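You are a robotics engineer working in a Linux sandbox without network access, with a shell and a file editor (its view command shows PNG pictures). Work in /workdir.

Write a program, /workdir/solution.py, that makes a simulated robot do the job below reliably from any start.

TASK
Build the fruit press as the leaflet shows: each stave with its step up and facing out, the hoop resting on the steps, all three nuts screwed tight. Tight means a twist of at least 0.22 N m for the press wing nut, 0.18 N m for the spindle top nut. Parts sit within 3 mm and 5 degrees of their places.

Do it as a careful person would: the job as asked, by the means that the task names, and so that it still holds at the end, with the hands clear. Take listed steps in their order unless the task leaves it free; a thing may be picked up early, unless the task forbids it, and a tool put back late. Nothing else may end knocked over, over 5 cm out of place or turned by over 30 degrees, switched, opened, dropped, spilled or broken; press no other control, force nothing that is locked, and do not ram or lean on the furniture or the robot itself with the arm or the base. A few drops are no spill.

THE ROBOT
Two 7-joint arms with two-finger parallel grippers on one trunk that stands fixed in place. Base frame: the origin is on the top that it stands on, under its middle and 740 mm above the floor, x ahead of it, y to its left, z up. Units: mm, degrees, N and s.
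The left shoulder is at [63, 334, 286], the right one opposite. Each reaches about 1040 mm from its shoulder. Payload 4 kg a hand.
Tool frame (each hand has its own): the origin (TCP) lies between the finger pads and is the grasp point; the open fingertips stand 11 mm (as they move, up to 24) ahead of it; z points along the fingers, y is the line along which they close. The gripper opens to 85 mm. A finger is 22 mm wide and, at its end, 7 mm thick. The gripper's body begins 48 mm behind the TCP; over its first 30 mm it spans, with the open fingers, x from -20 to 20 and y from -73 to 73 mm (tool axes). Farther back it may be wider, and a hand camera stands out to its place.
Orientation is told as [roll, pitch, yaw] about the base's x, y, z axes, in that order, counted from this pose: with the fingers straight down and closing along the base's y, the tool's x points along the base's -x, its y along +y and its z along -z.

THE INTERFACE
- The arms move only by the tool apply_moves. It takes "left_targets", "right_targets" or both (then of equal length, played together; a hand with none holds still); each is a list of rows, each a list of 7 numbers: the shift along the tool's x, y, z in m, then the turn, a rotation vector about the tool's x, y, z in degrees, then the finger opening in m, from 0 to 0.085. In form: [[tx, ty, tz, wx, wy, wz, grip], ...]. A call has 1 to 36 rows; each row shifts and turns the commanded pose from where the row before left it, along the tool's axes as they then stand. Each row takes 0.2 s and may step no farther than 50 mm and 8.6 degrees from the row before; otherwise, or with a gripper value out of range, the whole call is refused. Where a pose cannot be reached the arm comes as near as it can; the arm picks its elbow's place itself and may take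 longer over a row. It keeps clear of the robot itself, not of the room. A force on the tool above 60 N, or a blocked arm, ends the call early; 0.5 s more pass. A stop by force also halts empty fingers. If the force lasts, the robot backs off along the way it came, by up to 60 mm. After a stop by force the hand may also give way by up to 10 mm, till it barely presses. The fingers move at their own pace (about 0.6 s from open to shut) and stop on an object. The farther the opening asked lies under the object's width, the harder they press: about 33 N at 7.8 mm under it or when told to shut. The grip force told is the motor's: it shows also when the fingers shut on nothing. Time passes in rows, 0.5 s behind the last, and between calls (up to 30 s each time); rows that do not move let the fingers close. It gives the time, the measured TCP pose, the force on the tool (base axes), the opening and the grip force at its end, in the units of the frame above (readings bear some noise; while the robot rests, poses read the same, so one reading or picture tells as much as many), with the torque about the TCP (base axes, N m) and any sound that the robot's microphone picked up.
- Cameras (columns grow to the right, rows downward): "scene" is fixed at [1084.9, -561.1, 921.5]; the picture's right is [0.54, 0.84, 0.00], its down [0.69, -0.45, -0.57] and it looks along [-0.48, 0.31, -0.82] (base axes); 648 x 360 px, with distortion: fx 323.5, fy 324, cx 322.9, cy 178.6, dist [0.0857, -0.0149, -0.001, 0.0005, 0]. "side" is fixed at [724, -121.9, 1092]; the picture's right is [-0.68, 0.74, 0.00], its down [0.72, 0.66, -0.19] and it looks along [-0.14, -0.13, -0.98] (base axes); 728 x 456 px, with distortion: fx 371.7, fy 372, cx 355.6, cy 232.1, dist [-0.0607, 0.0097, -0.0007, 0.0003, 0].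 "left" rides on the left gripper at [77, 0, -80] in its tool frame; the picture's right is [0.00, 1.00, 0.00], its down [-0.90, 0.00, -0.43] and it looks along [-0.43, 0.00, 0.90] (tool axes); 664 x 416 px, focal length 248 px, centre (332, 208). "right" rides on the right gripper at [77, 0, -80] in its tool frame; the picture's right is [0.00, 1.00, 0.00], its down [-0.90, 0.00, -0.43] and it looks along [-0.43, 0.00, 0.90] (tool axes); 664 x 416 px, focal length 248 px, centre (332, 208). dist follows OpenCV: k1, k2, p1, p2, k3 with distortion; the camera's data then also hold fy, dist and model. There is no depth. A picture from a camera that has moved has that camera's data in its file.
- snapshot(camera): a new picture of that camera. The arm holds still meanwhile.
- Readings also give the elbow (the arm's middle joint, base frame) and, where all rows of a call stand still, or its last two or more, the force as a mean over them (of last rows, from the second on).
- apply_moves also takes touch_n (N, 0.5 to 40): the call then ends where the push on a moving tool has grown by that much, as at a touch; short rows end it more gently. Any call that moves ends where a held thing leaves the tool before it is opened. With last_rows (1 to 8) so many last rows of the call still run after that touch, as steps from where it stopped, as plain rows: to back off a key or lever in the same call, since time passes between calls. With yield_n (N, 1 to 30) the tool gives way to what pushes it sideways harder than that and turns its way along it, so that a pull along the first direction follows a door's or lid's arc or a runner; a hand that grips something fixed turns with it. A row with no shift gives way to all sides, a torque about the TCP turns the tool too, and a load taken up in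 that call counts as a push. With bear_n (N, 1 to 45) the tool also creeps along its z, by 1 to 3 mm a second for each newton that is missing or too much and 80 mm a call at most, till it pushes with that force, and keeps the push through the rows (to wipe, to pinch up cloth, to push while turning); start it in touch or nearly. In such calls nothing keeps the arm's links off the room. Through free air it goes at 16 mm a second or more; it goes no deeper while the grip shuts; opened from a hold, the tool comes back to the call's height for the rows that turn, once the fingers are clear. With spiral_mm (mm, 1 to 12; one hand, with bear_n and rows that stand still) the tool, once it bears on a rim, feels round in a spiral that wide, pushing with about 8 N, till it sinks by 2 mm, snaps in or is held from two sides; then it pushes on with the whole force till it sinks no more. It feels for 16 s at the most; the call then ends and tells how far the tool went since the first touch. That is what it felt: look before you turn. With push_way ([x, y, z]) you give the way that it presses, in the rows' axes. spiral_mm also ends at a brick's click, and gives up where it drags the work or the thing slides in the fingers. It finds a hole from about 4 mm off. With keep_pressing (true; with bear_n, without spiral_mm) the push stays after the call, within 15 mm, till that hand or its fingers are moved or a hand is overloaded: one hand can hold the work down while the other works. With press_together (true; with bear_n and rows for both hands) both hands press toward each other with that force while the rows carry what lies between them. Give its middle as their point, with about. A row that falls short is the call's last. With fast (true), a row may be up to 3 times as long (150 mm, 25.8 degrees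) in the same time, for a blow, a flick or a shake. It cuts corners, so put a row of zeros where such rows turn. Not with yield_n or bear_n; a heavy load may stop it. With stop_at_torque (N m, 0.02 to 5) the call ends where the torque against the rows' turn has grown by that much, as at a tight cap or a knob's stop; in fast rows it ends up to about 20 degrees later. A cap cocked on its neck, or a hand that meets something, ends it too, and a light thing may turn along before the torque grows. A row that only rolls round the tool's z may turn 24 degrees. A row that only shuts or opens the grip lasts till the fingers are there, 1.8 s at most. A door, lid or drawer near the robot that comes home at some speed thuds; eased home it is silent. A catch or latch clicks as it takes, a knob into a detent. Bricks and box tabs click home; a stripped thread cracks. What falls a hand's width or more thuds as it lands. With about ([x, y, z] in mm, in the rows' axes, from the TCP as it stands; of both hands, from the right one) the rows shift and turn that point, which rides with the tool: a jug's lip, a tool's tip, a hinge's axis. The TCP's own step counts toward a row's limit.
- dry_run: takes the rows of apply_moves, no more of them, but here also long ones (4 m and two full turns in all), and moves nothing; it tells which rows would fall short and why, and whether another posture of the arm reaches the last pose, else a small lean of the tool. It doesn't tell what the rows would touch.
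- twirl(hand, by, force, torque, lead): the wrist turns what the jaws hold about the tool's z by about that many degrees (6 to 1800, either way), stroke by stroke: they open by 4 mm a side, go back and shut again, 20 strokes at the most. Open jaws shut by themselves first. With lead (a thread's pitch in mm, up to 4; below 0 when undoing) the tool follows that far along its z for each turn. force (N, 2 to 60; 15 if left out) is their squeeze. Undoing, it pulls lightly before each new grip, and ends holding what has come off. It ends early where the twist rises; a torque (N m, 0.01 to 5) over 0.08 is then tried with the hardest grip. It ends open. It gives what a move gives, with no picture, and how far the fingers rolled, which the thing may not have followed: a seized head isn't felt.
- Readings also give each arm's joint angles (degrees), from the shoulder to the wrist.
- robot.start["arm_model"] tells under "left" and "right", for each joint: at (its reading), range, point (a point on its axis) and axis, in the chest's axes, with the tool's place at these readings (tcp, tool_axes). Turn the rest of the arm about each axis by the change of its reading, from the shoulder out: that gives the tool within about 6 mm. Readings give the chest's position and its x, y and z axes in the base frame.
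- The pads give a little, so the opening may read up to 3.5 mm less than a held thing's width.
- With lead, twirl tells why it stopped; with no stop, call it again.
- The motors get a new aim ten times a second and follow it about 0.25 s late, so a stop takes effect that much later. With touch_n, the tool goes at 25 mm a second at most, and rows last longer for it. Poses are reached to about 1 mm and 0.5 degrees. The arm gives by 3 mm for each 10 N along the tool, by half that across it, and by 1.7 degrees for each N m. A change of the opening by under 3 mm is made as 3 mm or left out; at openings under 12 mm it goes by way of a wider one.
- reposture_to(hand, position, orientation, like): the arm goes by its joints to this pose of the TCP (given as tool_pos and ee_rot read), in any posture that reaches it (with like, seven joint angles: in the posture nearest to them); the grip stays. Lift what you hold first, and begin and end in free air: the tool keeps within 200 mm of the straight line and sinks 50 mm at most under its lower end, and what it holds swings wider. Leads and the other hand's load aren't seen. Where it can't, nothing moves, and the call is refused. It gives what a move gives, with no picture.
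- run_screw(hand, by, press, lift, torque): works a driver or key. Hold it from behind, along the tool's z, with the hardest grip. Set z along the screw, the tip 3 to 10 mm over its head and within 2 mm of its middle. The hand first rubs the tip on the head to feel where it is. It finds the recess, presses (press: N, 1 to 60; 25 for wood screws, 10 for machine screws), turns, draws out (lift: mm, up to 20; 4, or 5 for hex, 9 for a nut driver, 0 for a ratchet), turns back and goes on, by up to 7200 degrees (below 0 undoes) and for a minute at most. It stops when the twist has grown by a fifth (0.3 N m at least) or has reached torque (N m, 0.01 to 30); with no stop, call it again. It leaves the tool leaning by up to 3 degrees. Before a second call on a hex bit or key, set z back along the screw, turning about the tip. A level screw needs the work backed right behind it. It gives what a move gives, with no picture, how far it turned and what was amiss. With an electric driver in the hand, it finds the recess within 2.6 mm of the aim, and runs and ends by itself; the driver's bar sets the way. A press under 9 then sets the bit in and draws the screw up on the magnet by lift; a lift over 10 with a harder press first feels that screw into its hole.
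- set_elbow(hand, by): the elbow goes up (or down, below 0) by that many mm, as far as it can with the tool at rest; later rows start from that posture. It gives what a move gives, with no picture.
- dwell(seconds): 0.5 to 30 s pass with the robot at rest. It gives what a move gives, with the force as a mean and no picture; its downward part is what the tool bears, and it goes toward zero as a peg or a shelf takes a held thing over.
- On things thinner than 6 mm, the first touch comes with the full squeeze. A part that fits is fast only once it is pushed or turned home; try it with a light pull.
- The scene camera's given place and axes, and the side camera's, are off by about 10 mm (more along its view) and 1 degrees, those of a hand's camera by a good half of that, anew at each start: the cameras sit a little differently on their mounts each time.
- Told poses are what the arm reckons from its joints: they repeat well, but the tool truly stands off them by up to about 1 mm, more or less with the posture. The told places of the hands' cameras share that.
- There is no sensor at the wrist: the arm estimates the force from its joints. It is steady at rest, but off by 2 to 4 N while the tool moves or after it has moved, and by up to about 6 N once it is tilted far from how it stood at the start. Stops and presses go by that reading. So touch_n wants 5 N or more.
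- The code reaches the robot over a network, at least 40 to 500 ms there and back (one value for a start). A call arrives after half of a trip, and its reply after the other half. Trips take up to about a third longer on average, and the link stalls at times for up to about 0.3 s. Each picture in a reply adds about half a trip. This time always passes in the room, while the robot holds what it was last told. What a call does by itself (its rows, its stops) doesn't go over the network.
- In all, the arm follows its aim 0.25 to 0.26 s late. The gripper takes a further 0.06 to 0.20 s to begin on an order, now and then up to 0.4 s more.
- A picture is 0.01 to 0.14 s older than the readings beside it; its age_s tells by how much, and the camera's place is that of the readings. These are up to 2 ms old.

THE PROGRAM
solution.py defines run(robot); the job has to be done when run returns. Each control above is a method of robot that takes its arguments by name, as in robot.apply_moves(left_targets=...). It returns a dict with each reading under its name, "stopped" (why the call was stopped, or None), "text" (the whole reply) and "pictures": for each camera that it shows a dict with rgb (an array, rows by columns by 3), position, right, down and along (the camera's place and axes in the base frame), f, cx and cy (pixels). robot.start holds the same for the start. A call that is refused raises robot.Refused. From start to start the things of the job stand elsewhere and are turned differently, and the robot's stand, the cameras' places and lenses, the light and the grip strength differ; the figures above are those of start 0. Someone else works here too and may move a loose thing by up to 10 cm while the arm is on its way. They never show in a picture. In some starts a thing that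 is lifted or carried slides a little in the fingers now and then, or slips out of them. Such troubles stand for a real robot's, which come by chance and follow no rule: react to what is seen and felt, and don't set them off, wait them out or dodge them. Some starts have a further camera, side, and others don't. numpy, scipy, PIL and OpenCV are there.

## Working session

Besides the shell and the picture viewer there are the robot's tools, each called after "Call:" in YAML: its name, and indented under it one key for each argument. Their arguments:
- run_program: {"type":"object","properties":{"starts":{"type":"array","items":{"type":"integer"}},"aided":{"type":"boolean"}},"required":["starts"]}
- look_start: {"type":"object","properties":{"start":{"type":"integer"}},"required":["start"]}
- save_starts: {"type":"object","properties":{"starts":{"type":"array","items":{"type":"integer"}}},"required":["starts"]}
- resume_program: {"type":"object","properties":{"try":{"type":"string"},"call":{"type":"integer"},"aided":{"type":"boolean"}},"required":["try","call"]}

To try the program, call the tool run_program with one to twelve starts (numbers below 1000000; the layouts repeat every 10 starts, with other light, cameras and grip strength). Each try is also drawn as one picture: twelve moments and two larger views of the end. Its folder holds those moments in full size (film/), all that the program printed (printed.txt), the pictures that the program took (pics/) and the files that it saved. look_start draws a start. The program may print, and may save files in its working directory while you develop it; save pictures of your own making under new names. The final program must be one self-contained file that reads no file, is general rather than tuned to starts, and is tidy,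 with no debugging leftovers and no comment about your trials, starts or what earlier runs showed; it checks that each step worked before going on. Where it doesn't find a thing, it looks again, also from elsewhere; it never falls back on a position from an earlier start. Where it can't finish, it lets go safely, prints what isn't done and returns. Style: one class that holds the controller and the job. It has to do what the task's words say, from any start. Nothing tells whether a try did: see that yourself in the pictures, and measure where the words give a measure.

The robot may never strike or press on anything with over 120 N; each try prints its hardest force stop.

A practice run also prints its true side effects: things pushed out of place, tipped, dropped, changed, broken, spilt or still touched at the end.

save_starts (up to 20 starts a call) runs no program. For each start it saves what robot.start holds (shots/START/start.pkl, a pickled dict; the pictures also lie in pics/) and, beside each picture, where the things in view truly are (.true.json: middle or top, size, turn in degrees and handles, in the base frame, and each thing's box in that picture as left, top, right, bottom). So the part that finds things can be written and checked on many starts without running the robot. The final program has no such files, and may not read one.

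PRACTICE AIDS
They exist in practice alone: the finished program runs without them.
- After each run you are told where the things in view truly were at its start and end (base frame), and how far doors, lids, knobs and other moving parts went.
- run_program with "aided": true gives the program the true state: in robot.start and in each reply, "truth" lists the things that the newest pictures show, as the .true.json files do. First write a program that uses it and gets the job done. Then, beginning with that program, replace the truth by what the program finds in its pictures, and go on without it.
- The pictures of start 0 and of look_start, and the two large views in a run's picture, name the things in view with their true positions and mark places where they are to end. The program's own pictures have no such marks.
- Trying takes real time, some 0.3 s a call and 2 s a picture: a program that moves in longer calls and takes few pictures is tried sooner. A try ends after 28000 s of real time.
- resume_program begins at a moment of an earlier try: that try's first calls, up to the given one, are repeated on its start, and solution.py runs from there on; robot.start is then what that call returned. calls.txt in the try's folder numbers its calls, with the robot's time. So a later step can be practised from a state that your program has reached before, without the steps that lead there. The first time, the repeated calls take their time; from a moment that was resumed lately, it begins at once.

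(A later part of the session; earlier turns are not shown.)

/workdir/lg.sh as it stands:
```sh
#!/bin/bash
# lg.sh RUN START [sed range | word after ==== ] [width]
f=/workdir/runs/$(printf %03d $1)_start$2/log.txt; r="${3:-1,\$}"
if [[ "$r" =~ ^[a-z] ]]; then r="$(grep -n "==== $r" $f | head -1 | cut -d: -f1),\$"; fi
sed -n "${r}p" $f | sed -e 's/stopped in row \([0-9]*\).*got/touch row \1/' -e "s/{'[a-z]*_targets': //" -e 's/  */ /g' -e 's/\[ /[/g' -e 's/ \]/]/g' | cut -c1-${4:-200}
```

View /workdir/runs/021_start40/film.png

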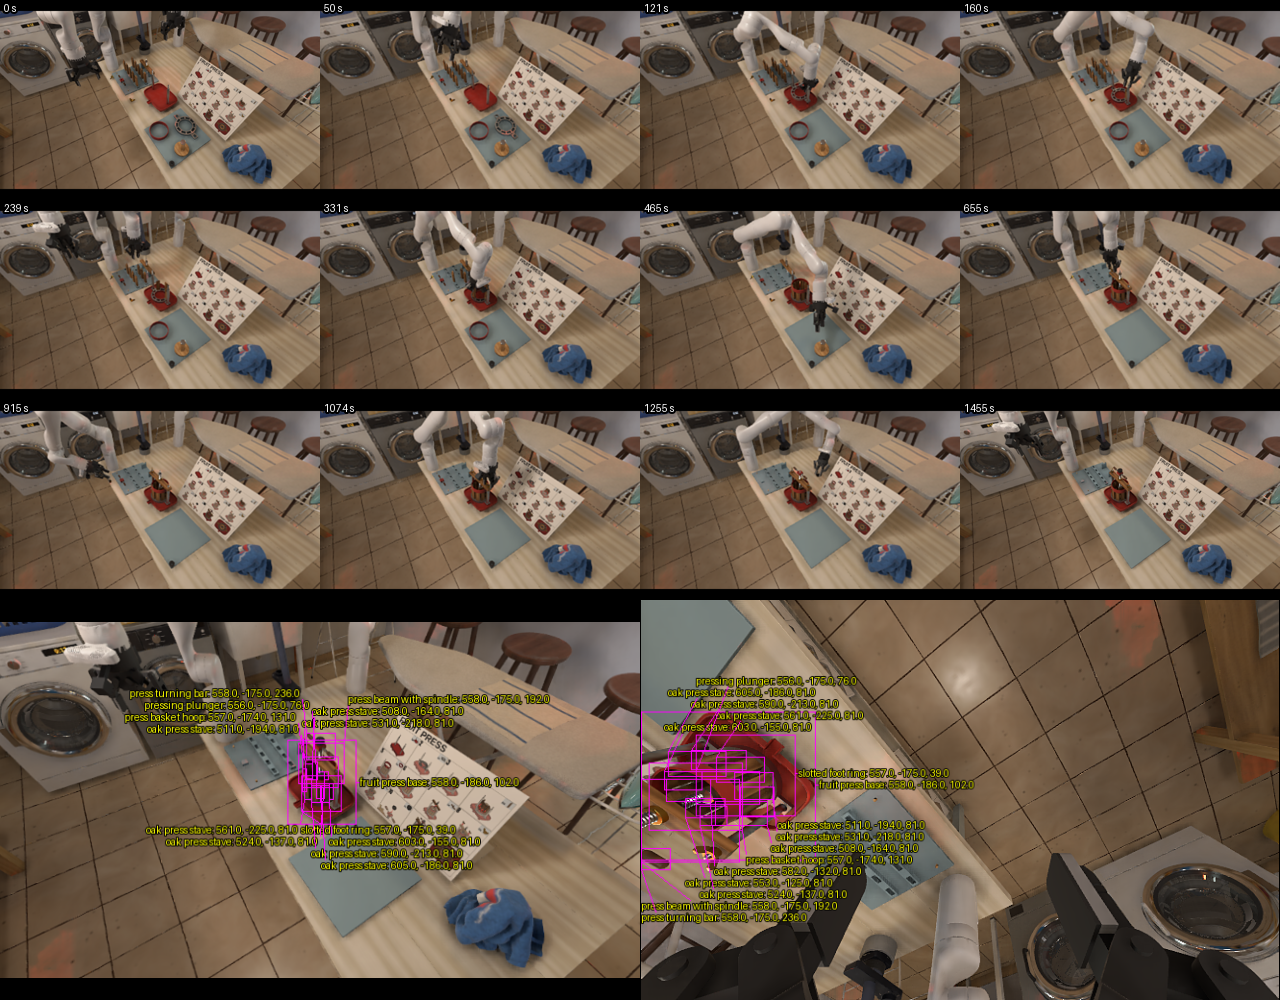

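```bash
cd /workdir; for s in 40 41 42 43 44 45 47 48 49; do ./lg.sh 21 $s 1,\$ 330 | grep -B2 "was stopped on its way" | grep -v "^Setback\|^--" | sed "s/^/$s /"; done | cut -c1-300
```

```text
40 #290 t594.1 r set_down.travel 22 at [464.1 35.2 117.5] [-0.5 31.8 -59.5] F [0.4 -0.1 -1.5] Tz -0.16 gap 31.3 0.0 J [11 48 -24 84 -17 54 103] 
40  >> ['heard: thud', 'stopped in row 21 (right hand): the held thing left the tool; the commanded pose is now the measured one']
40 #395 t877.0 r set_down.travel 22 at [177.2 -379.2 128.8] [-31.2 -17.9 166.1] F [0.3 -0.5 -1.4] Tz -0.08 gap 0.0 25.3 J [-27 25 37 138 -25 61 66] 
40  >> ['stopped in row 4 (right hand): the held thing left the tool; the commanded pose is now the measured one']
41 #36 t110.1 r fit_in.travel 3 at [811.6 -210.7 147.8] [0. -17.8 25.1] F [1.1 -0.3 -0.2] Tz 0.01 gap 13.6 0.0 J [2 60 -16 41 10 63 -166] 
41  >> ['stopped in row 3 (right hand): the held thing left the tool; the commanded pose is now the measured one']
41 #460 t1027.3 l set_down.travel 29 at [439.5 31.8 133.] [-0.3 31.6 60.4] F [1. -1.7 -0.3] Tz -0.03 gap 0.0 30.2 J [-4 44 -36 96 -9 49 101] 
41  >> ['heard: thud', 'stopped in row 28 (left hand): the held thing left the tool; the commanded pose is now the measured one']
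42 #314 t682.3 l set_down.travel 16 at [147.7 -259.3 113.9] [-8.8 -13.6 -118.6] F [1. -0.5 1.1] Tz -0.06 gap 0.0 20.7 J [79 46 11 75 -28 59 -117] 
42  >> ['stopped in row 3 (left hand): the held thing left the tool; the commanded pose is now the measured one']
45 #301 t707.3 r fetch.travel 24 at [147.4 -370.2 333.5] [49.1 60.3 -17.2] F [0.9 1.5 5.6] Tz 0.65 gap 56.0 0.0 J [-105 44 -70 115 -8 103 153] 
45  >> ["right hand out of reach, approached as far as the arm can: row 18 (row 18: the arm would meet the robot's body; short by 17.0 mm and 0.0 degrees)"]
45 #303 t719.4 r fetch.travel 33 at [150.8 -352.6 326.6] [0.2 -48.1 110.9] F [-2.2 -0.5 4.4] Tz -0.07 gap 33.9 0.0 J [-64 5 -11 119 -11 104 -14] 
45  >> ["right hand out of reach, approached as far as the arm can: row 28 (row 28: the arm would meet the robot's body; short by 32.0 mm and 0.0 degrees)"]
48 #361 t753.2 r travel.swing_to at [964.2 -332.9 130.8] [-0.8 43.8 -176.1] F [-1.8 -1. -0.9] Tz 0.33 gap 14.4 0.2 J [-11 72 -35 38 40 33 -10] 
48  >> ['stopped (right hand): the held thing left the tool; the commanded pose is now the measured one']
49 #311 t695.3 l fit_in.travel 13 at [360.8 39.6 269.3] [0.5 0.5 67.6] F [1.2 0.2 0.6] Tz -0.03 gap 0.0 21.8 J [18 21 -35 92 12 71 57] 
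49  >> ['heard: thud', 'stopped in row 9 (left hand): the held thing left the tool; the commanded pose is now the measured one']
```

```bash
cd /workdir; ./lg.sh 21 41 1,\$ 200 | grep -n "====\|PLAN wing\|Setback\|EXAMINED wing" | tail -42 | cut -c1-200; echo;  ./lg.sh 21 45 wing 200 | grep -n "====\|PLAN wing\|Setback\|EXAMINED wing\|squeeze\|grasp" | head -32 | cut -c1-200
```

```text
301:==== stave: call 146, t320.7, real 526 s, cpu 79 s, 200 MB
332:==== stave: call 160, t347.3, real 565 s, cpu 81 s, 200 MB
365:==== stave: call 176, t377.7, real 605 s, cpu 82 s, 200 MB
396:==== stave: call 190, t398.5, real 638 s, cpu 84 s, 200 MB
431:==== stave: call 208, t436.8, real 692 s, cpu 87 s, 200 MB
462:==== stave: call 222, t457.8, real 724 s, cpu 89 s, 200 MB
506:==== hoop: call 241, t494.5, real 784 s, cpu 91 s, 200 MB
545:==== plunger: call 261, t527.7, real 827 s, cpu 95 s, 200 MB
608:==== beam: call 298, t597.6, real 913 s, cpu 102 s, 200 MB
639:==== wing nut: call 313, t623.5, real 954 s, cpu 104 s, 200 MB
648:EXAMINED wing nut True [202.2, -236.1, 18.5] rpy [-92.8, -22.7, 14.3]
649:PLAN wing nut left final False score -0.9 w22.0R grip [14.1, -17.7, 7.0] rpy [115.3, -43.2, 1.0] tilt 16->16 to [383.2, 45.5, 16.5] rpy [-92.8, -22.7, 14.3] 4.7s
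677:EXAMINED wing nut True [383.3, 49.3, 8.6] rpy [89.9, 19.0, -153.7]
678:PLAN wing nut left final False score -21.6 w17.2 grip [0.0, 22.4, 8.6] rpy [-90.0, 0.0, 0.0] tilt 19->0 to [207.7, -257.9, 26.3] rpy [90.0, 0.0, 89.5] 44.1s
703:EXAMINED wing nut True [206.3, -258.6, 23.9] rpy [90.0, -0.0, 89.6]
704:PLAN wing nut left final False score -7.2 w42 grip [0.0, 14.2, 23.7] rpy [0.0, -60.0, -90.0] tilt 30->42 to [380.9, 55.2, 2.7] rpy [18.0, 0.0, 120.0] 10.0s
731:EXAMINED wing nut True [381.5, 54.9, 0.0] rpy [-0.0, -0.0, -58.9]
732:PLAN wing nut left final True score 3.0 w42 grip [0.0, 0.0, 28.9] rpy [0.0, 0.0, 90.0] tilt 0->0 to [479.0, -168.4, 186.0] rpy [0.0, 0.0, 92.5] 3.3s
795:==== wing nut: call 422, t942.5, real 1596 s, cpu 166 s, 233 MB
804:EXAMINED wing nut True [350.7, -391.7, 9.1] rpy [-90.5, -20.2, 31.3]
805:PLAN wing nut left final False score -1.2 w20.0R grip [16.2, -23.7, 7.2] rpy [34.8, -57.1, 88.4] tilt 32->32 to [430.8, 30.1, 10.1] rpy [-90.5, -20.2, -58.7] 4.6s
814:Setback with the wing nut: the fingers did not get hold of it.
823:EXAMINED wing nut True [351.5, -392.8, 8.7] rpy [90.4, 18.2, -160.5]
824:PLAN wing nut left final False score -1.0 w20.0R grip [-16.4, 22.9, 4.4] rpy [-48.2, 59.4, 81.1] tilt 32->32 to [442.6, 25.8, 9.7] rpy [90.4, 18.2, -160.5] 4.7s
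833:Setback with the wing nut: the fingers did not get hold of it.
842:EXAMINED wing nut True [350.7, -390.7, 8.7] rpy [-89.2, -19.7, 4.3]
843:PLAN wing nut left final False score -0.4 w22.0R grip [8.2, -22.0, 6.4] rpy [51.8, -43.7, 67.9] tilt 32->32 to [440.1, 25.3, 9.7] rpy [-89.2, -19.7, 4.3] 5.3s
856:Setback with the wing nut: the hand was stopped on its way.
869:EXAMINED wing nut False None
961:EXAMINED wing nut False None
962:EXAMINED wing nut False None
970:EXAMINED wing nut False None
971:Setback with the wing nut: it is nowhere to be seen.
974:Setback with the wing nut: found no clear way for the hand.
977:Setback with the wing nut: found no clear way for the hand.
980:Setback with the wing nut: found no clear way for the hand.
983:Setback with the wing nut: found no clear way for the hand.
986:Setback with the wing nut: found no clear way for the hand.
989:Setback with the wing nut: found no clear way for the hand.
992:Setback with the wing nut: found no clear way for the hand.
995:Setback with the wing nut: found no clear way for the hand.
999:==== end 1223.2 real 1949 cpu 268

1:==== wing nut: call 281, t644.2, real 993 s, cpu 98 s, 200 MB
10:EXAMINED wing nut True [136.7, -339.6, 16.8] rpy [90.1, -7.2, 81.9]
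11:PLAN wing nut right final False score -12.6 w42 grip [0.0, -20.1, 22.6] rpy [0.0, 50.0, -90.0] tilt 41->32 to [370.6, 50.2, 2.7] rpy [-18.0, 0.0, -120.0] 1.9s
16:#290 t671.8 r fetch.grasp 4 10 at [159.2 -345.7 38.1] [-9.8 -39.7 179.7] F [-0.3 2.3 2.9] Tz 0.42 gap 56.0 0.0 J [-31 48 -23 134 18 44 -13]
17:#291 t673.5 r squeeze.set_fingers 1 at [158.7 -345.8 38.2] [-9.8 -39.8 179.5] F [0.4 -0.1 0.1] Tz 0.03 gap 31.1 0.0 J [-31 48 -23 134 18 44 -13] 
19:#292 t675.0 r grasp.set_fingers 1 at [158.6 -345.8 38.] [-9.8 -39.7 179.5] F [0.1 0.6 1.8] Tz 0.23 gap 56.3 0.1 J [-31 48 -23 134 18 44 -13]
20:#293 t676.3 r grasp.rise 2 at [158.4 -345.7 83.5] [-9.7 -39.5 179.5] F [0.1 0.6 0.7] Tz 0.22 gap 56.3 0.0 J [-34 39 -27 134 13 52 -10]
21:Setback with the wing nut: the fingers did not get hold of it.
31:EXAMINED wing nut True [137.3, -339.5, 17.4] rpy [89.6, -21.8, 27.6]
32:PLAN wing nut right final False score -11.0 w42 grip [0.0, 13.9, 31.7] rpy [0.0, -20.0, -90.0] tilt 71->20 to [370.6, 50.2, 0.0] rpy [0.0, 0.0, -30.0] 3.4s
36:Setback with the wing nut: the hand was stopped on its way.
37:PLAN wing nut right final False score -2.1 w26.0R grip [15.8, 22.9, 18.7] rpy [-8.4, 41.3, 62.6] tilt 48->48 to [361.0, 53.2, 10.4] rpy [89.6, -21.8, 72.6] 7.2s
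41:Setback with the wing nut: the hand was stopped on its way.
42:PLAN wing nut right final False score -2.7 w18.0R grip [20.4, 18.9, 2.9] rpy [78.9, 37.0, 104.0] tilt 48->48 to [367.5, 40.6, 10.4] rpy [89.6, -21.8, 162.6] 6.9s
47:#307 t732.5 r fetch.grasp 4 10 at [152.4 -337.2 43.] [29.1 -40. 154.5] F [1.2 -0.7 1.5] Tz 0.08 gap 25.9 0.0 J [-10 53 -27 130 25 54 -56]
48:#308 t734.0 r squeeze.set_fingers 1 at [152.5 -337.2 42.9] [29.1 -40. 154.] F [1.1 0.8 0.9] Tz 0.21 gap 0.0 19.3 J [-10 53 -27 130 25 54 -56]
49:#309 t735.6 r grasp.set_fingers 1 at [152.6 -337.2 43.] [29.1 -40. 154.] F [1. 1. 0.9] Tz 0.23 gap 25.9 0.0 J [-10 53 -27 130 25 54 -56]
50:#310 t736.9 r grasp.rise 2 at [152.3 -337.2 88.1] [28.9 -39.8 154.1] F [1.5 0.2 0.2] Tz 0.14 gap 25.9 0.2 J [-13 45 -30 130 20 61 -53]
51:Setback with the wing nut: the fingers did not get hold of it.
72:EXAMINED wing nut True [114.2, -348.9, 8.6] rpy [89.9, -19.4, 32.8]
73:EXAMINED wing nut True [114.2, -348.9, 8.6] rpy [89.9, -19.4, 32.8]
74:Setback with the wing nut: no grip brings it to its place.
82:EXAMINED wing nut True [114.3, -349.0, 8.7] rpy [89.1, -20.1, 32.9]
83:Setback with the wing nut: no grip brings it to its place.
91:EXAMINED wing nut True [114.4, -349.1, 8.8] rpy [90.3, -19.7, 32.5]
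92:Setback with the wing nut: no grip brings it to its place.
100:EXAMINED wing nut True [114.3, -349.1, 8.8] rpy [89.8, -19.8, 32.7]
101:Setback with the wing nut: no grip brings it to its place.
109:EXAMINED wing nut True [114.3, -348.9, 9.0] rpy [90.8, -19.6, 33.1]
110:Setback with the wing nut: no grip brings it to its place.
118:EXAMINED wing nut True [114.2, -348.9, 8.8] rpy [90.1, -19.5, 33.1]
119:Setback with the wing nut: no grip brings it to its place.
```

```bash
cd /workdir && ls && wc -l src/*.py && cat mk.sh lg.sh && cat /tmp/p1.py
```

```text
__pycache__
ba.py
base.py
cov.py
dev.py
exp
fake.py
harness.py
harness_old.py
kin.py
lg.sh
mk.sh
mounts19.pkl
mounts_pads.pkl
mounts_true.pkl
nuts0.pkl
pics
runs
shots
solution.py
src
src_old1
src_old2
src_old3
start0
sum22.py
t1.py
t10.py
t11.py
t12.py
t13.py
t14.py
t15.py
t16.py
t17.py
t18.py
t19.py
t2.py
t20.py
t21.py
t22.py
t23.py
t24.py
t3.py
t4.py
t5.py
t6.py
t7.py
t8.py
t9.py
tool.py
util.py
v
worlds
   331 src/a_geometry.py
   103 src/b_parts.py
   268 src/c_vision.py
   211 src/d_arm.py
   189 src/d_grips.py
   884 src/e_control.py
     4 src/z_run.py
  1990 total
#!/bin/bash
# mk.sh        -> final solution.py ; mk.sh dev [experiment.py] -> with logging harness
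cd /workdir
if [ -n "$1" ]; then cat src/[a-y]_*.py harness.py $2 > solution.py; else cat src/*.py > solution.py; fi
python -c "import ast;ast.parse(open('/workdir/solution.py').read())"
#!/bin/bash
# lg.sh RUN START [sed range | word after ==== ] [width]
f=/workdir/runs/$(printf %03d $1)_start$2/log.txt; r="${3:-1,\$}"
if [[ "$r" =~ ^[a-z] ]]; then r="$(grep -n "==== $r" $f | head -1 | cut -d: -f1),\$"; fi
sed -n "${r}p" $f | sed -e 's/stopped in row \([0-9]*\).*got/touch row \1/' -e "s/{'[a-z]*_targets': //" -e 's/  */ /g' -e 's/\[ /[/g' -e 's/ \]/]/g' | cut -c1-${4:-200}
import re
def sub(f,a,b):
    s=open('/workdir/src/'+f).read(); assert s.count(a)==1,(f,a,s.count(a)); open('/workdir/src/'+f,'w').write(s.replace(a,b))
def func(f,name,new,indent=''):
    s=open('/workdir/src/'+f).read()
    m=re.search(r'^'+indent+r'def '+name+r'\(.*?(?=\n\n+'+(indent+r'(?:def |# -|@)' if indent else r'\S')+r'|\Z)',s,re.S|re.M); assert m,name
    open('/workdir/src/'+f,'w').write(s[:m.start()]+new.strip('\n')+s[m.end():] + ('\n' if m.end()==len(s) else ''))
def meth(name,new): func('e_control.py',name,new,'    ')
```

```bash
cd /workdir && cat src/e_control.py | head -520
```

```text
# ---------------------------------------------------------------- the controller and the job

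class FruitPress:
    """Drives the robot, keeps track of where every thing lies, and builds the press.

    A step that goes wrong raises RuntimeError, after which the part is looked for and tried again.
    """

    def __init__(self, robot):
        self.robot = robot
        self.readings = robot.start
        self.arms = {hand: make_arm(robot.start, hand) for hand in HANDS}
        self.aims = {hand: self.tool(hand) for hand in HANDS}
        self.openings = dict.fromkeys(HANDS, WIDE)
        self.mounts = {hand: find_mount(make_view(robot.start["pictures"][hand])) for hand in HANDS}
        self.tables, self.dead_ends = {}, {hand: [] for hand in HANDS}
        self.hand, self.held, self.floor = "right", None, 0.0
        self.base, self.rack, self.mat, self.leaflet = self.fixtures = make_fixtures()
        self.ring = make_ring()
        self.staves = [make_stave(self.rack, berth) for berth in RACK_SLOTS]
        self.upper_parts = [make_hoop(), make_plunger(), make_beam(self.rack), make_wing_nut(-POST_X),
                            make_wing_nut(POST_X), make_bar(), make_top_nut()]
        self.parts = [self.ring, *self.staves, *self.upper_parts]
        self.stand = make_thing("robot", stand_shape(self.arms.values()))
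        self.stand.pose = np.eye(4)
        self.things = [self.stand, *self.fixtures, *self.parts]

    # ------------------------------------------------------------ readings and plain moves

    def reading(self, name, hand=None):
        return np.array(self.readings[f"{hand or self.hand}_{name}"], float)

    def tool(self, hand=None):
        roll, pitch, yaw = self.reading("ee_rot", hand)
        return shift(*self.reading("tool_pos", hand)) @ turn(Z, yaw) @ turn(Y, pitch) @ turn(X, roll) @ DOWN

    @property
    def aim(self):
        return self.aims[self.hand]

    @property
    def arm(self):
        return self.arms[self.hand]

    def call(self, control, **arguments):
        try:
            reply = getattr(self.robot, control)(**arguments)
        except self.robot.Refused as refusal:
            raise RuntimeError(f"the robot refused: {refusal}") from refusal
        if "right_tool_pos" in reply:
            self.readings = reply
            if self.held:
                self.held.pose = self.tool() @ self.held.in_hand
        return reply

    def play(self, way, openings=None, **options):
        """Send the tool through these poses, one a row. Tells whether all rows ran."""
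        openings = np.broadcast_to(self.openings[self.hand] if openings is None else openings, len(way))
        start = self.aim
        steps = [inverse(A) @ B for A, B in zip([start, *way], way)]
        rows = [[*map(float, S[:3, 3] / 1000), *map(float, rotation_vector(S)), float(opening) / 1000]
                for S, opening in zip(steps, openings)]
        for first in range(0, len(rows), 36):
            reply = self.call("apply_moves", **{f"{self.hand}_targets": rows[first:first + 36]}, **options)
            last = min(first + 36, len(rows)) - 1
            self.aims[self.hand], self.openings[self.hand] = way[last], float(openings[last])
            if reply["stopped"] or "out of reach" in reply["text"]:
                self.aims[self.hand] = tool = self.tool()
                if "on the row's line" in reply["text"]:
                    line = through(start, way, stride=0.25, angle=0.25)
                    self.aims[self.hand] = min(line, key=lambda T: sum(apart(T, tool)))
                return False
        return True

    def slide(self, *poses, speed=120.0, **options):
        """Straight through these poses, at this many mm a second."""
        return self.play(through(self.aim, poses, stride=speed / 5), **options)

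    def rise(self, height):
        return self.slide(within_reach(self.arm, lifted(self.aim, height)[None], NEAREST, FARTHEST)[0])

    def set_fingers(self, opening):
        return self.play([self.aim], opening)

    def squeeze(self, grip):
        """Shut the fingers hard. Tells whether they hold a thing of the grip's width, or with a rough grip of any."""
        shut = self.set_fingers(0 if grip.rough else max(grip.width - 11, 0))
        if grip.rough:
            grip.width = max(float(self.reading("finger_gap")), 4)
        return shut and self.gripping(grip.width)

    def gripping(self, width):
        return self.reading("finger_force") > 10 and -min(4.5, width - 1.5) < self.reading("finger_gap") - width < 2.5

    # ------------------------------------------------------------ keeping clear

    def gaps(self, balls, ignore=(), enough=20.0):
        """For each set of balls, its least distance to the table and the things on it."""
        return np.minimum((balls[..., 2] - balls[..., 3]).min(axis=1) - self.floor, self.thing_gaps(balls, ignore, enough))

    def thing_gaps(self, balls, ignore, enough):
        things = [t for t in self.things if t.pose is not None and not any(t is u for u in (self.held, *ignore))]
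        return np.min([np.full(len(balls), enough), *(gaps_to(t.shape, t.pose, balls, enough) for t in things)], axis=0)

    def load_balls(self):
        """The working hand and what it holds, in the tool's frame."""
        balls = hand_balls(self.reading("finger_gap"))
        if self.held:
            balls = np.vstack([balls, place_balls(self.held.in_hand[None], outline_balls(self.held.shape))[0]])
        return balls

    def arm_gaps(self, hand, postures):
        """How far the arm keeps from the things, and arm and hand from the other arm, once that is idle."""
        def arm_and_hand(arm, postures):
            outline = np.array([(0, 0, z, 75) for z in (-40, -150, -250)] + [(60, 0, -130, 55)], float)
            return np.hstack([arm_balls(arm, postures), place_balls(arm_chain(arm, postures)[0], outline)])

        other = self.arms[OTHER[hand]]
        idle = self.reading("joint angles", OTHER[hand])[None] if hand == self.hand else rest_posture(other)
        mine = arm_and_hand(self.arms[hand], postures)
        between = [np.linalg.norm(mine[..., :3] - ball[:3], axis=2) - mine[..., 3] - ball[3]
                   for ball in arm_and_hand(other, idle)[0]]
        return np.min([self.gaps(mine[:, 2:18], enough=30), self.thing_gaps(mine[:, :2], [self.stand], 30),
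                       np.min(between, axis=(0, 2))], axis=0)

    def find_route(self, goal, then=(), swivel=np.inf):
        """A clear way of rows to the goal and on through `then`, that ends with the elbow swivelled no farther."""
        def clear(way):
            poses = through(start, way, stride=14, angle=4)
            away = (np.linalg.norm(poses[:, None, :2, 3] - ends[:, :2, 3], axis=2)
                    + 60 * np.linalg.norm(poses[:, None, :3, :3] - ends[:, :3, :3], axis=(2, 3)))
            return (self.gaps(place_balls(poses, balls)) >= np.minimum(margins + 0.2 * away, 14).min(axis=1)).all()

        arm, start, balls, posture = self.arm, self.aim, self.load_balls(), self.reading("joint angles")
        ends = np.array([start, goal])
        spans = np.linalg.norm(stretch(arm, ends), axis=1)
        margins = np.clip(self.gaps(place_balls(ends, balls)) - 1.5, (-np.inf, -1), 8)
        least_leeway = min(4, leeway(arm, posture[None])[0] - 1)
        least_gap = min(8, self.arm_gaps(self.hand, posture[None])[0] - 6)
        detours = [(ends[:, 2, 3].max() + rise, aside) for aside in (0, 120, -120) for rise in (0, 45, 90, 140, 200, 270)]
        for (height, aside), long_way in product([(None, 0), *detours], (False, True)):
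            if height is None:
                way = blend(start, goal, long_way=long_way)
            else:
                A, B = (lifted(T, height - T[2, 3]) for T in ends)
                level_leg = blend(A, B, long_way=long_way)
                bow = np.sin(np.linspace(0, np.pi, len(level_leg) + 1)[1:, None])
                level_leg[:, :3, 3] += aside * bow * unit(np.cross(Z, B[:3, 3] - A[:3, 3]))
                way = np.concatenate([blend(start, A), level_leg, blend(B, goal)])
            way = within_reach(arm, way, min(NEAREST + 15, *spans), max(FARTHEST - 15, *spans))
            way = through(start, [*way[:-1], goal], stride=48, angle=8.4)
            postures = track(arm, posture, [*way, *through(goal, [goal, *then])])
            if (leeway(arm, postures).min() > least_leeway and abs(postures[-1, 2]) < swivel
                    and self.arm_gaps(self.hand, postures).min() > least_gap and clear(way)):
                return way
        return None

    def swing_to(self, posture):
        """Go by the joints to this posture, if that way is clear."""
        postures = np.linspace(self.reading("joint angles"), posture, 40)
        tools = arm_chain(self.arm, postures)[0]
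        if (leeway(self.arm, postures[-1:])[0] < 5 or self.arm_gaps(self.hand, postures).min() < 8
                or self.gaps(place_balls(tools, self.load_balls()), enough=30).min() < 25):
            return False
        goal = tools[-1]
        angles = Rotation.from_matrix((goal @ DOWN)[:3, :3]).as_euler("ZYX", degrees=True)[::-1]
        try:
            reply = self.call("reposture_to", hand=self.hand, position=goal[:3, 3].tolist(),
                              orientation=angles.tolist(), like=posture.tolist())
        except RuntimeError:
            return False
        self.aims[self.hand] = goal if max(apart(goal, self.tool())) < 2 else self.tool()
        if reply["stopped"]:
            raise RuntimeError("the arm was stopped on its way")
        return True

    def raised(self, pose, height):
        """The pose, raised to this height at least and well within the arm's reach."""
        return within_reach(self.arm, lifted(pose, max(0, height - pose[2, 3]))[None], 300, 690)[0]

    def travel(self, goal, opening=None, then=()):
        """Go to the goal through free air, in a posture from which the poses `then` can be reached."""
        def swing_above_goal(height):
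            last, *back = [*then[::-1], goal, self.raised(goal, height)]
            return self.swing_to(track(self.arm, elbow_up(self.arm, last[None])[0], through(last, back))[-1])

        if max(apart(self.aim, self.tool())) > 3:
            self.aims[self.hand] = self.tool()
        if opening is not None and opening < self.openings[self.hand]:
            self.set_fingers(opening)
        way = self.find_route(goal, then, 35 if len(then) else 55)
        for height, swivel in ((150, 35), (250, 45), (340, 60), (420, 90)):
            if way is None and not any(swing_above_goal(h) for h in (180, 260, 340, 420)):
                up = self.find_route(self.raised(self.aim, height))
                if up is not None and not self.play(up):
                    raise RuntimeError("the hand was stopped on its way")
            if way is None:
                way = self.find_route(goal, then, swivel)
        if way is None:
            raise RuntimeError("found no clear way for the hand")
        if not self.play(way):
            raise RuntimeError("the hand was stopped on its way")
        if opening is not None and opening > self.openings[self.hand]:
            self.set_fingers(opening)

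    def change_to(self, hand):
        """Put the working hand out of the way and go on with this one."""
        if hand != self.hand:
            self.travel(rest_pose(self.arm))
            self.swing_to(rest_posture(self.arm)[0])
            self.hand = hand

    # ------------------------------------------------------------ keeping track of the things

    def riders(self, thing):
        return [rider for rider in self.parts if rider.carrier is thing]

    def loaded(self, thing):
        """The shape of the thing and all that rides on it."""
        riders = [moved(rider.shape, rider.berth) for rider in self.riders(thing)]
        return join(thing.shape, *riders) if riders else thing.shape

    def set_pose(self, thing, pose):
        thing.pose = pose
        if thing.carrier:
            thing.berth = inverse(thing.carrier.pose) @ pose
        for rider in self.riders(thing):
            rider.pose = None if pose is None else pose @ rider.berth

    def known(self, thing):
        """All else whose place is known."""
        return [t for t in self.things if t.pose is not None and t is not thing and t.carrier is not thing]

    def others(self, thing):
        return [(t.shape, t.pose) for t in self.known(thing)]

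    def outline(self, things, margin):
        """Points that ring these things at this distance, seen from above."""
        points = np.vstack([corners(thing.shape, thing.pose)[:, :2] for thing in things])
        return (points[ConvexHull(points).vertices, None] + circle(margin, 8)).reshape(-1, 2)

    def settle(self, part, pose):
        """The pose as the part would rest there, on the table or on one of the mats."""
        on_mat = any(outside(corners(t.shape, t.pose), middle_of(part, pose)) < -part.radius for t in (self.rack, self.mat))
        return settled(part, pose, MAT_TOP * on_mat)

    def refit(self, thing, views, spread, reaches=(5, 3, 2, 1.5), axes=None):
        """Bring the thing's pose in line with these views. Tells whether they show it there."""
        result = fit(self.loaded(thing), thing.pose, views, spread, reaches, self.others(thing), axes)
        if result.share > SEEN:
            self.set_pose(thing, result.pose)
        return result.share > SEEN

    # ------------------------------------------------------------ looking and finding

    def look(self):
        picture = self.call("snapshot", camera=self.hand)["pictures"][self.hand]
        view = make_view(picture, self.mounts[self.hand], self.tables.get(self.hand))
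        mask_fingers(view, self.reading("finger_gap"))
        return view

    def viewpoints(self, hand, point, eyes, views):
        """Tool poses that put the hand's camera at these eyes, each with its merit, the best first."""
        arm = self.arms[hand]
        tools = np.array([frame(eye, point - eye, heading(a)) for eye in eyes for a in range(0, 360, 30)])
        tools = tools @ turn(X, -6) @ inverse(CAMERA)
        spans = np.linalg.norm(stretch(arm, tools), axis=1)
        tools = tools[(tools[:, 2, 2] < -0.45) & (spans > NEAREST + 10) & (spans < FARTHEST)]
        if not len(tools):
            return []
        postures = elbow_up(arm, tools)
        sides = unit((tools @ CAMERA)[:, :3, 3] - point)
        merit = 40 * sides[:, 2] - 0.06 * np.abs(postures - self.reading("joint angles", hand)).sum(axis=1)
        for view in views:
            merit -= 60 * np.maximum(0.6 - np.linalg.norm(sides - unit(view.pose[:3, 3] - point), axis=1), 0)
        clear = ((leeway(arm, postures) > 12) & (self.arm_gaps(hand, postures) > 20)
                 & (self.gaps(place_balls(tools, hand_balls(WIDE)), enough=30) > 25))
        return [Record(hand=hand, pose=tools[i], merit=merit[i] - (0 if hand == self.hand else 25))
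                for i in sorted(np.nonzero(clear)[0], key=lambda i: -merit[i])[:3]]

    def peek(self, thing, point, reach, views=()):
        """Look at this point of the thing from about this far, and from another side than these views did."""
        sides = np.array([turn(heading(a), slant)[:3, 2] for a in range(0, 360, 30) for slant in (8, 22, 36, 50)])
        for eyes in (point + factor * reach * sides for factor in (1, 1.3, 1.7, 2.2)):
            for s, T in self.others(thing):
                free = [not hidden(s, T, eye, point[None])[0] for eye in eyes]
                eyes = eyes[free] if sum(free) > 3 else eyes
            places = [place for hand in HANDS for place in self.viewpoints(hand, point, eyes, views)]
            for place in sorted(places, key=lambda place: -place.merit):
                try:
                    self.change_to(place.hand)
                    self.travel(place.pose, WIDE)
                    return self.look()
                except RuntimeError as setback:
                    print(f"Looking from elsewhere: {setback}.")
        raise RuntimeError("found no place to look from")

    def two_views(self, thing, point, reach):
        first = self.peek(thing, point, reach)
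        return [first, self.peek(thing, point, reach, [first])]

    def overview(self, count, slew):
        """Pictures from high above, taken clear of whatever may stand on the table."""
        self.travel(self.raised(self.aim, 400))
        self.floor, views = UNSEEN_HEIGHT, []
        try:
            for pose in overview_poses(self.arm, slew)[:count]:
                try:
                    self.travel(pose, None if self.held else WIDE)
                    views.append(self.look())
                except RuntimeError as setback:
                    print(f"Leaving out a picture: {setback}.")
        finally:
            self.floor = 0.0
        if not views:
            raise RuntimeError("got no picture of the table")
        return views

    def find_fixtures(self, views):
        """Find the base, the rack, the mat and the leaflet, unless they still are where they were."""
        lost = [thing for thing in self.fixtures if thing.pose is None
                or fit(self.loaded(thing), thing.pose, views, (2, 2, 0, 0, 0, 1), (3, 2, 1.5)).share < FOUND]
        last_poses = [thing.pose for thing in lost]
        for thing in lost:
            self.set_pose(thing, None)
        for thing, last_pose in zip(lost, last_poses):
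            area = circle(650, x=500) if self.base.pose is None else self.outline([self.base], 450)
            known = [t for t in self.known(thing) if t is not self.held]
            fits = [match(thing, self.loaded(thing), point, thing.rests, views, self.others(thing))
                    for point in sightings(thing, views, area, thing.middle[2:], known)[:3]]
            self.set_pose(thing, likeliest(fits).pose if fits and likeliest(fits).share > SEEN else last_pose)

    def find_parts(self, views):
        """Get leads to all the parts that lie loose."""
        loose = [part for part in self.parts if not part.carrier and part is not self.held]
        for part in loose:
            part.pose, part.sure = None, False
        area = self.outline([self.base, self.rack, self.mat], 170)
        for part in loose:
            fits = []
            for point in sightings(part, views, area, heights_of(part), self.known(part))[:12]:
                fits.append(match(part, part.shape, point, part.rests, views, self.others(part)))
                if fits[-1].share > CLEAR:
                    break
            fits.sort(key=lambda result: -result.share)
            part.leads = [self.settle(part, result.pose) for result in fits[:3]]
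            part.pose = part.leads[0] if fits and fits[0].share > FOUND else None

    def calibrate(self, views):
        """Settle how each hand's camera sits and what the table looks like to it, and find the fixtures."""
        def remount(hand, mount):
            self.mounts[hand] = mount
            for view in views[hand]:
                view.pose, view.table = view.told @ mount, self.tables[hand]

        for hand in HANDS:
            self.tables[hand] = table_shade(views[hand])
            remount(hand, middle_pose([self.mounts[hand], *map(find_mount, views[hand])]))
        self.find_fixtures(views["right"] + views["left"])
        landmarks = [thing for thing in (self.base, self.rack) if thing.pose is not None]
        for hand in HANDS * 2 if landmarks else ():
            for thing in landmarks:
                self.refit(thing, views["right"] + views["left"], (3, 3, 0, 0, 0, 1), (3, 2, 1.5))
            scene = join(*[moved(self.loaded(thing), thing.pose) for thing in landmarks])
            remount(hand, trim_mount(self.mounts[hand], views[hand], scene))

    def first_survey(self):
        """Raise both hands, look over the table with each, and find all the things."""
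        for self.hand in HANDS:
            self.travel(self.raised(self.aim, 400))
        views = {"left": self.overview(2, 0)}
        self.change_to("right")
        views["right"] = self.overview(6, 0)
        self.calibrate(views)
        views = views["right"] + views["left"]
        for slew in (15, -15, None):
            missing = [thing.name for thing in self.fixtures if thing.pose is None]
            if not missing:
                return self.find_parts(views)
            if slew:
                views = self.overview(6, slew)
                self.find_fixtures(views)
        raise RuntimeError(f"cannot find the {' and the '.join(missing)}")

    def survey(self, slew=0.0, closer=False):
        """Look over the table again."""
        views = self.overview(6, slew)
        self.find_fixtures(views)
        if closer:
            for thing in (self.rack, self.base, self.mat):
                views += self.two_views(thing, middle_of(thing), 300)
        self.find_parts(views)

    def examine(self, part, lead, again=True):
        """Look closely for the part at or near the lead. Tells whether it is there."""
        def best_match(point, *fits):
            for turns in (part.rests, part.tumbles):
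                fits += (match(part, part.shape, point, turns, views, self.others(part)),)
                if likeliest(fits).share > CLEAR and part.girth > 20:
                    break
            return likeliest(fits)

        part.carrier, part.pose, point = None, lead, middle_of(part, lead)
        views = self.two_views(part, point, min(115 + 2 * np.ptp(corners(part.shape), axis=0).max() / 2, 260))
        best = best_match(point, fit(part.shape, lead, views, (3, 3, 2, 5, 5, 5), others=self.others(part)))
        if best.share > SEEN and distance(best.pose[:3, 3], (self.base.pose @ part.seat)[:3, 3]) < 9:
            best.share = CLEAR
        if best.share < CLEAR:
            points = sightings(part, views, circle(130, 24, *point[:2]), [*heights_of(part), 40], self.known(part))
            best = likeliest([best, *map(best_match, points[:2])])
        if again and best.share > SEEN and distance(middle_of(part, best.pose), point) > 25:
            return self.examine(part, self.settle(part, best.pose), False)
        part.sure = best.share > FOUND
        part.pose = self.settle(part, best.pose) if part.sure else None
        return part.sure

    def locate(self, part):
        """Follow the leads to the part, and get new ones while it is not found."""
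        for slew, closer in ((0, False), (15, True), (None, False)):
            while part.leads:
                if self.examine(part, part.leads.pop(0)):
                    part.leads = []
                    return
            if slew is not None:
                self.survey(slew, closer)
                part.leads = [part.pose] if part.carrier else part.leads
        raise RuntimeError("it is nowhere to be seen")

    # ------------------------------------------------------------ choosing grips

    def rate_grips(self, hand, part, poses, grips, lift):
        """How well each grip suits the part at each pose, when the hand comes and goes straight up and down."""
        arm = self.arms[hand]
        tools = (poses[:, None] @ np.array([grip.pose for grip in grips])).reshape(-1, 4, 4)
        which_pose, which_grip = np.divmod(np.arange(len(tools)), len(grips))
        tilts = np.degrees(np.arccos(np.clip(-tools[:, 2, 2], -1, 1)))
        live = np.nonzero(tilts < 73)[0]
        for height in (0, lift):
            span = np.linalg.norm(stretch(arm, lifted(tools[live], height)), axis=1)
            live = live[(span > NEAREST) & (span < FARTHEST)]
        scores = np.full(len(tools), -np.inf)
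        for some in np.array_split(live, len(live) // 3000 + 1) if len(live) else ():
            postures = [elbow_up(arm, tools[some])]
            for height in np.linspace(0, lift, int(lift / 50) + 2)[1:]:
                postures.append(follow(arm, postures[-1], lifted(tools[some], height)))
            free = np.min([leeway(arm, q) for q in postures], axis=0)
            clear = (free > 7) & (self.arm_gaps(hand, postures[0]) > 20)
            scores[some[clear]] = np.minimum(free[clear], 30) * 0.08
        scores -= np.array([grip.cost for grip in grips])[which_grip] + tilts * 0.025
        for dead_end in self.dead_ends[hand]:
            scores -= 2.5 * (np.linalg.norm((tools - dead_end) * (60, 60, 60, 1), axis=(1, 2)) < 45)
        room = np.full(len(tools), 5.0)
        for width, opening in {(grip.width, grip.opening) for grip in grips}:
            alike = np.array([(grip.width, grip.opening) == (width, opening) for grip in grips])[which_grip]
            alike = np.nonzero(alike & (scores > -np.inf))[0]
            shut, closing, wide = (hand_balls(gap) for gap in (width, width + 4, opening))
            rising = [(height, wide, 0.5) for height in np.linspace(0, lift, int(lift / 14) + 2)]
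            for some in np.array_split(alike, len(alike) // 1500 + 1):
                for height, balls, from_part in [(0, shut, None), (0, closing, -0.3), *rising]:
                    some = some[room[some] > 1.5]
                    raised = lifted(tools[some], height)
                    if balls is not closing:
                        room[some] = np.minimum(room[some], self.gaps(place_balls(raised, balls), [part], 5))
                    if from_part is not None and height < 60:
                        local = place_balls(inverse(poses)[which_pose[some]] @ raised, balls)
                        room[some[gaps_to(part.shape, np.eye(4), local, 2) < from_part]] = 0
        return np.where(room > 1.5, scores + np.sqrt(np.maximum(room, 0)) * 2 - 4.5, -np.inf).reshape(len(poses), -1)

    def rate_places(self, hand, part, places, usable, lift=LIFT):
        """For each place and usable grip, the best score among the part's twins, and that twin's pose."""
        poses = np.array(places)[:, None] @ part.twins
        scores = np.full((*poses.shape[:2], len(part.grips)), -np.inf)
        grips = [grip for grip, use in zip(part.grips, usable) if use]
        for some in np.array_split(np.arange(len(poses)), min(scores.size // 50000 + 1, len(poses))) if grips else ():
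            rated = self.rate_grips(hand, part, poses[some].reshape(-1, 4, 4), grips, lift)
            scores[np.ix_(some, range(len(part.twins)), usable)] = rated.reshape(len(some), len(part.twins), -1)
        scores -= 0 if hand == self.hand else 2.5
        return Record(scores=scores.max(axis=1), poses=poses[np.arange(len(poses))[:, None], scores.argmax(axis=1)])

    def spots(self, part):
        """Bare places amid the things on the table, where a part can be set down and gripped anew."""
        outline = np.vstack([(0, 0), self.outline([self.rack, self.mat, self.leaflet], 0)])
        points = grid(450, 20) + self.base.pose[:3, 3]
        points = points[outside(outline, points) < -15]
        balls = np.array([[(x, y, z, 0) for z in (4, 60, 120)] for x, y, _ in points])
        room = np.min([gaps_to(s, T, balls, 130) for s, T in self.others(part)], axis=0)
        spans = np.array([np.linalg.norm(points[:, :2] - arm.points[1, :2], axis=1) for arm in self.arms.values()])
        unease = np.maximum(np.abs(spans - 480) - 60, 0)
        merit = np.where(room > part.radius + 12, room, -np.inf) - np.linalg.norm(points - part.pose[:3, 3], axis=1) / 50
        return points[list({int((merit - 0.4 * u).argmax()) for u in (*unease, unease.max(axis=0))})]

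    def stops(self, part):
        """The poses in which the part can be laid by, and what each of them costs."""
        cradles = [self.rack.pose @ T for T in part.cradles]
        cradles = [T for T in cradles if self.gaps(np.array([[(*T[:2, 3], 45, 20)]]), [part, self.rack])[0] > 15]
        places = np.array(cradles + [shift(*spot) @ stand for spot in self.spots(part) for stand in part.stands])
        costs = [angle_between(T[:3, 2], Z) / 8 + (10 if i >= len(cradles) else 0) for i, T in enumerate(places)]
        return places, np.array(costs)

    def plan_rough(self, part):
        """The best move that takes the part, gripped anyhow, out of a tight corner to a bare place."""
        grips, moves = rough_grips(part), [Record(score=-np.inf)]
        lying = shift(*middle_of(part) * (-1, -1, 0)) @ part.pose
        places = np.array([grounded(part.shape, shift(*spot) @ R @ lying, height)
                           for spot in self.spots(part) for R in spun(45) for height in (1, 6)])
        for hand in HANDS if grips else ():
            picks = self.rate_grips(hand, part, part.pose[None], grips, LIFT)[0] - (hand != self.hand)
            best = np.argsort(-picks)[:12]
            scores = picks[best] + self.rate_grips(hand, part, places, [grips[i] for i in best], LIFT) / 4
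            where, g = np.unravel_index(scores.argmax(), scores.shape)
            moves.append(Record(score=scores.max(), hand=hand, grip=grips[best[g]], final=False, source=part.pose,
                                target=places[where]))
        return max(moves, key=lambda move: move.score)

    def plan(self, part):
        """The best move toward the part's seat: straight there, or to a stop on the way for a new grip."""
        def best_move(places, worths, final):
            scores = np.array([picks[hand].scores + places[hand].scores + worths for hand in HANDS])
```

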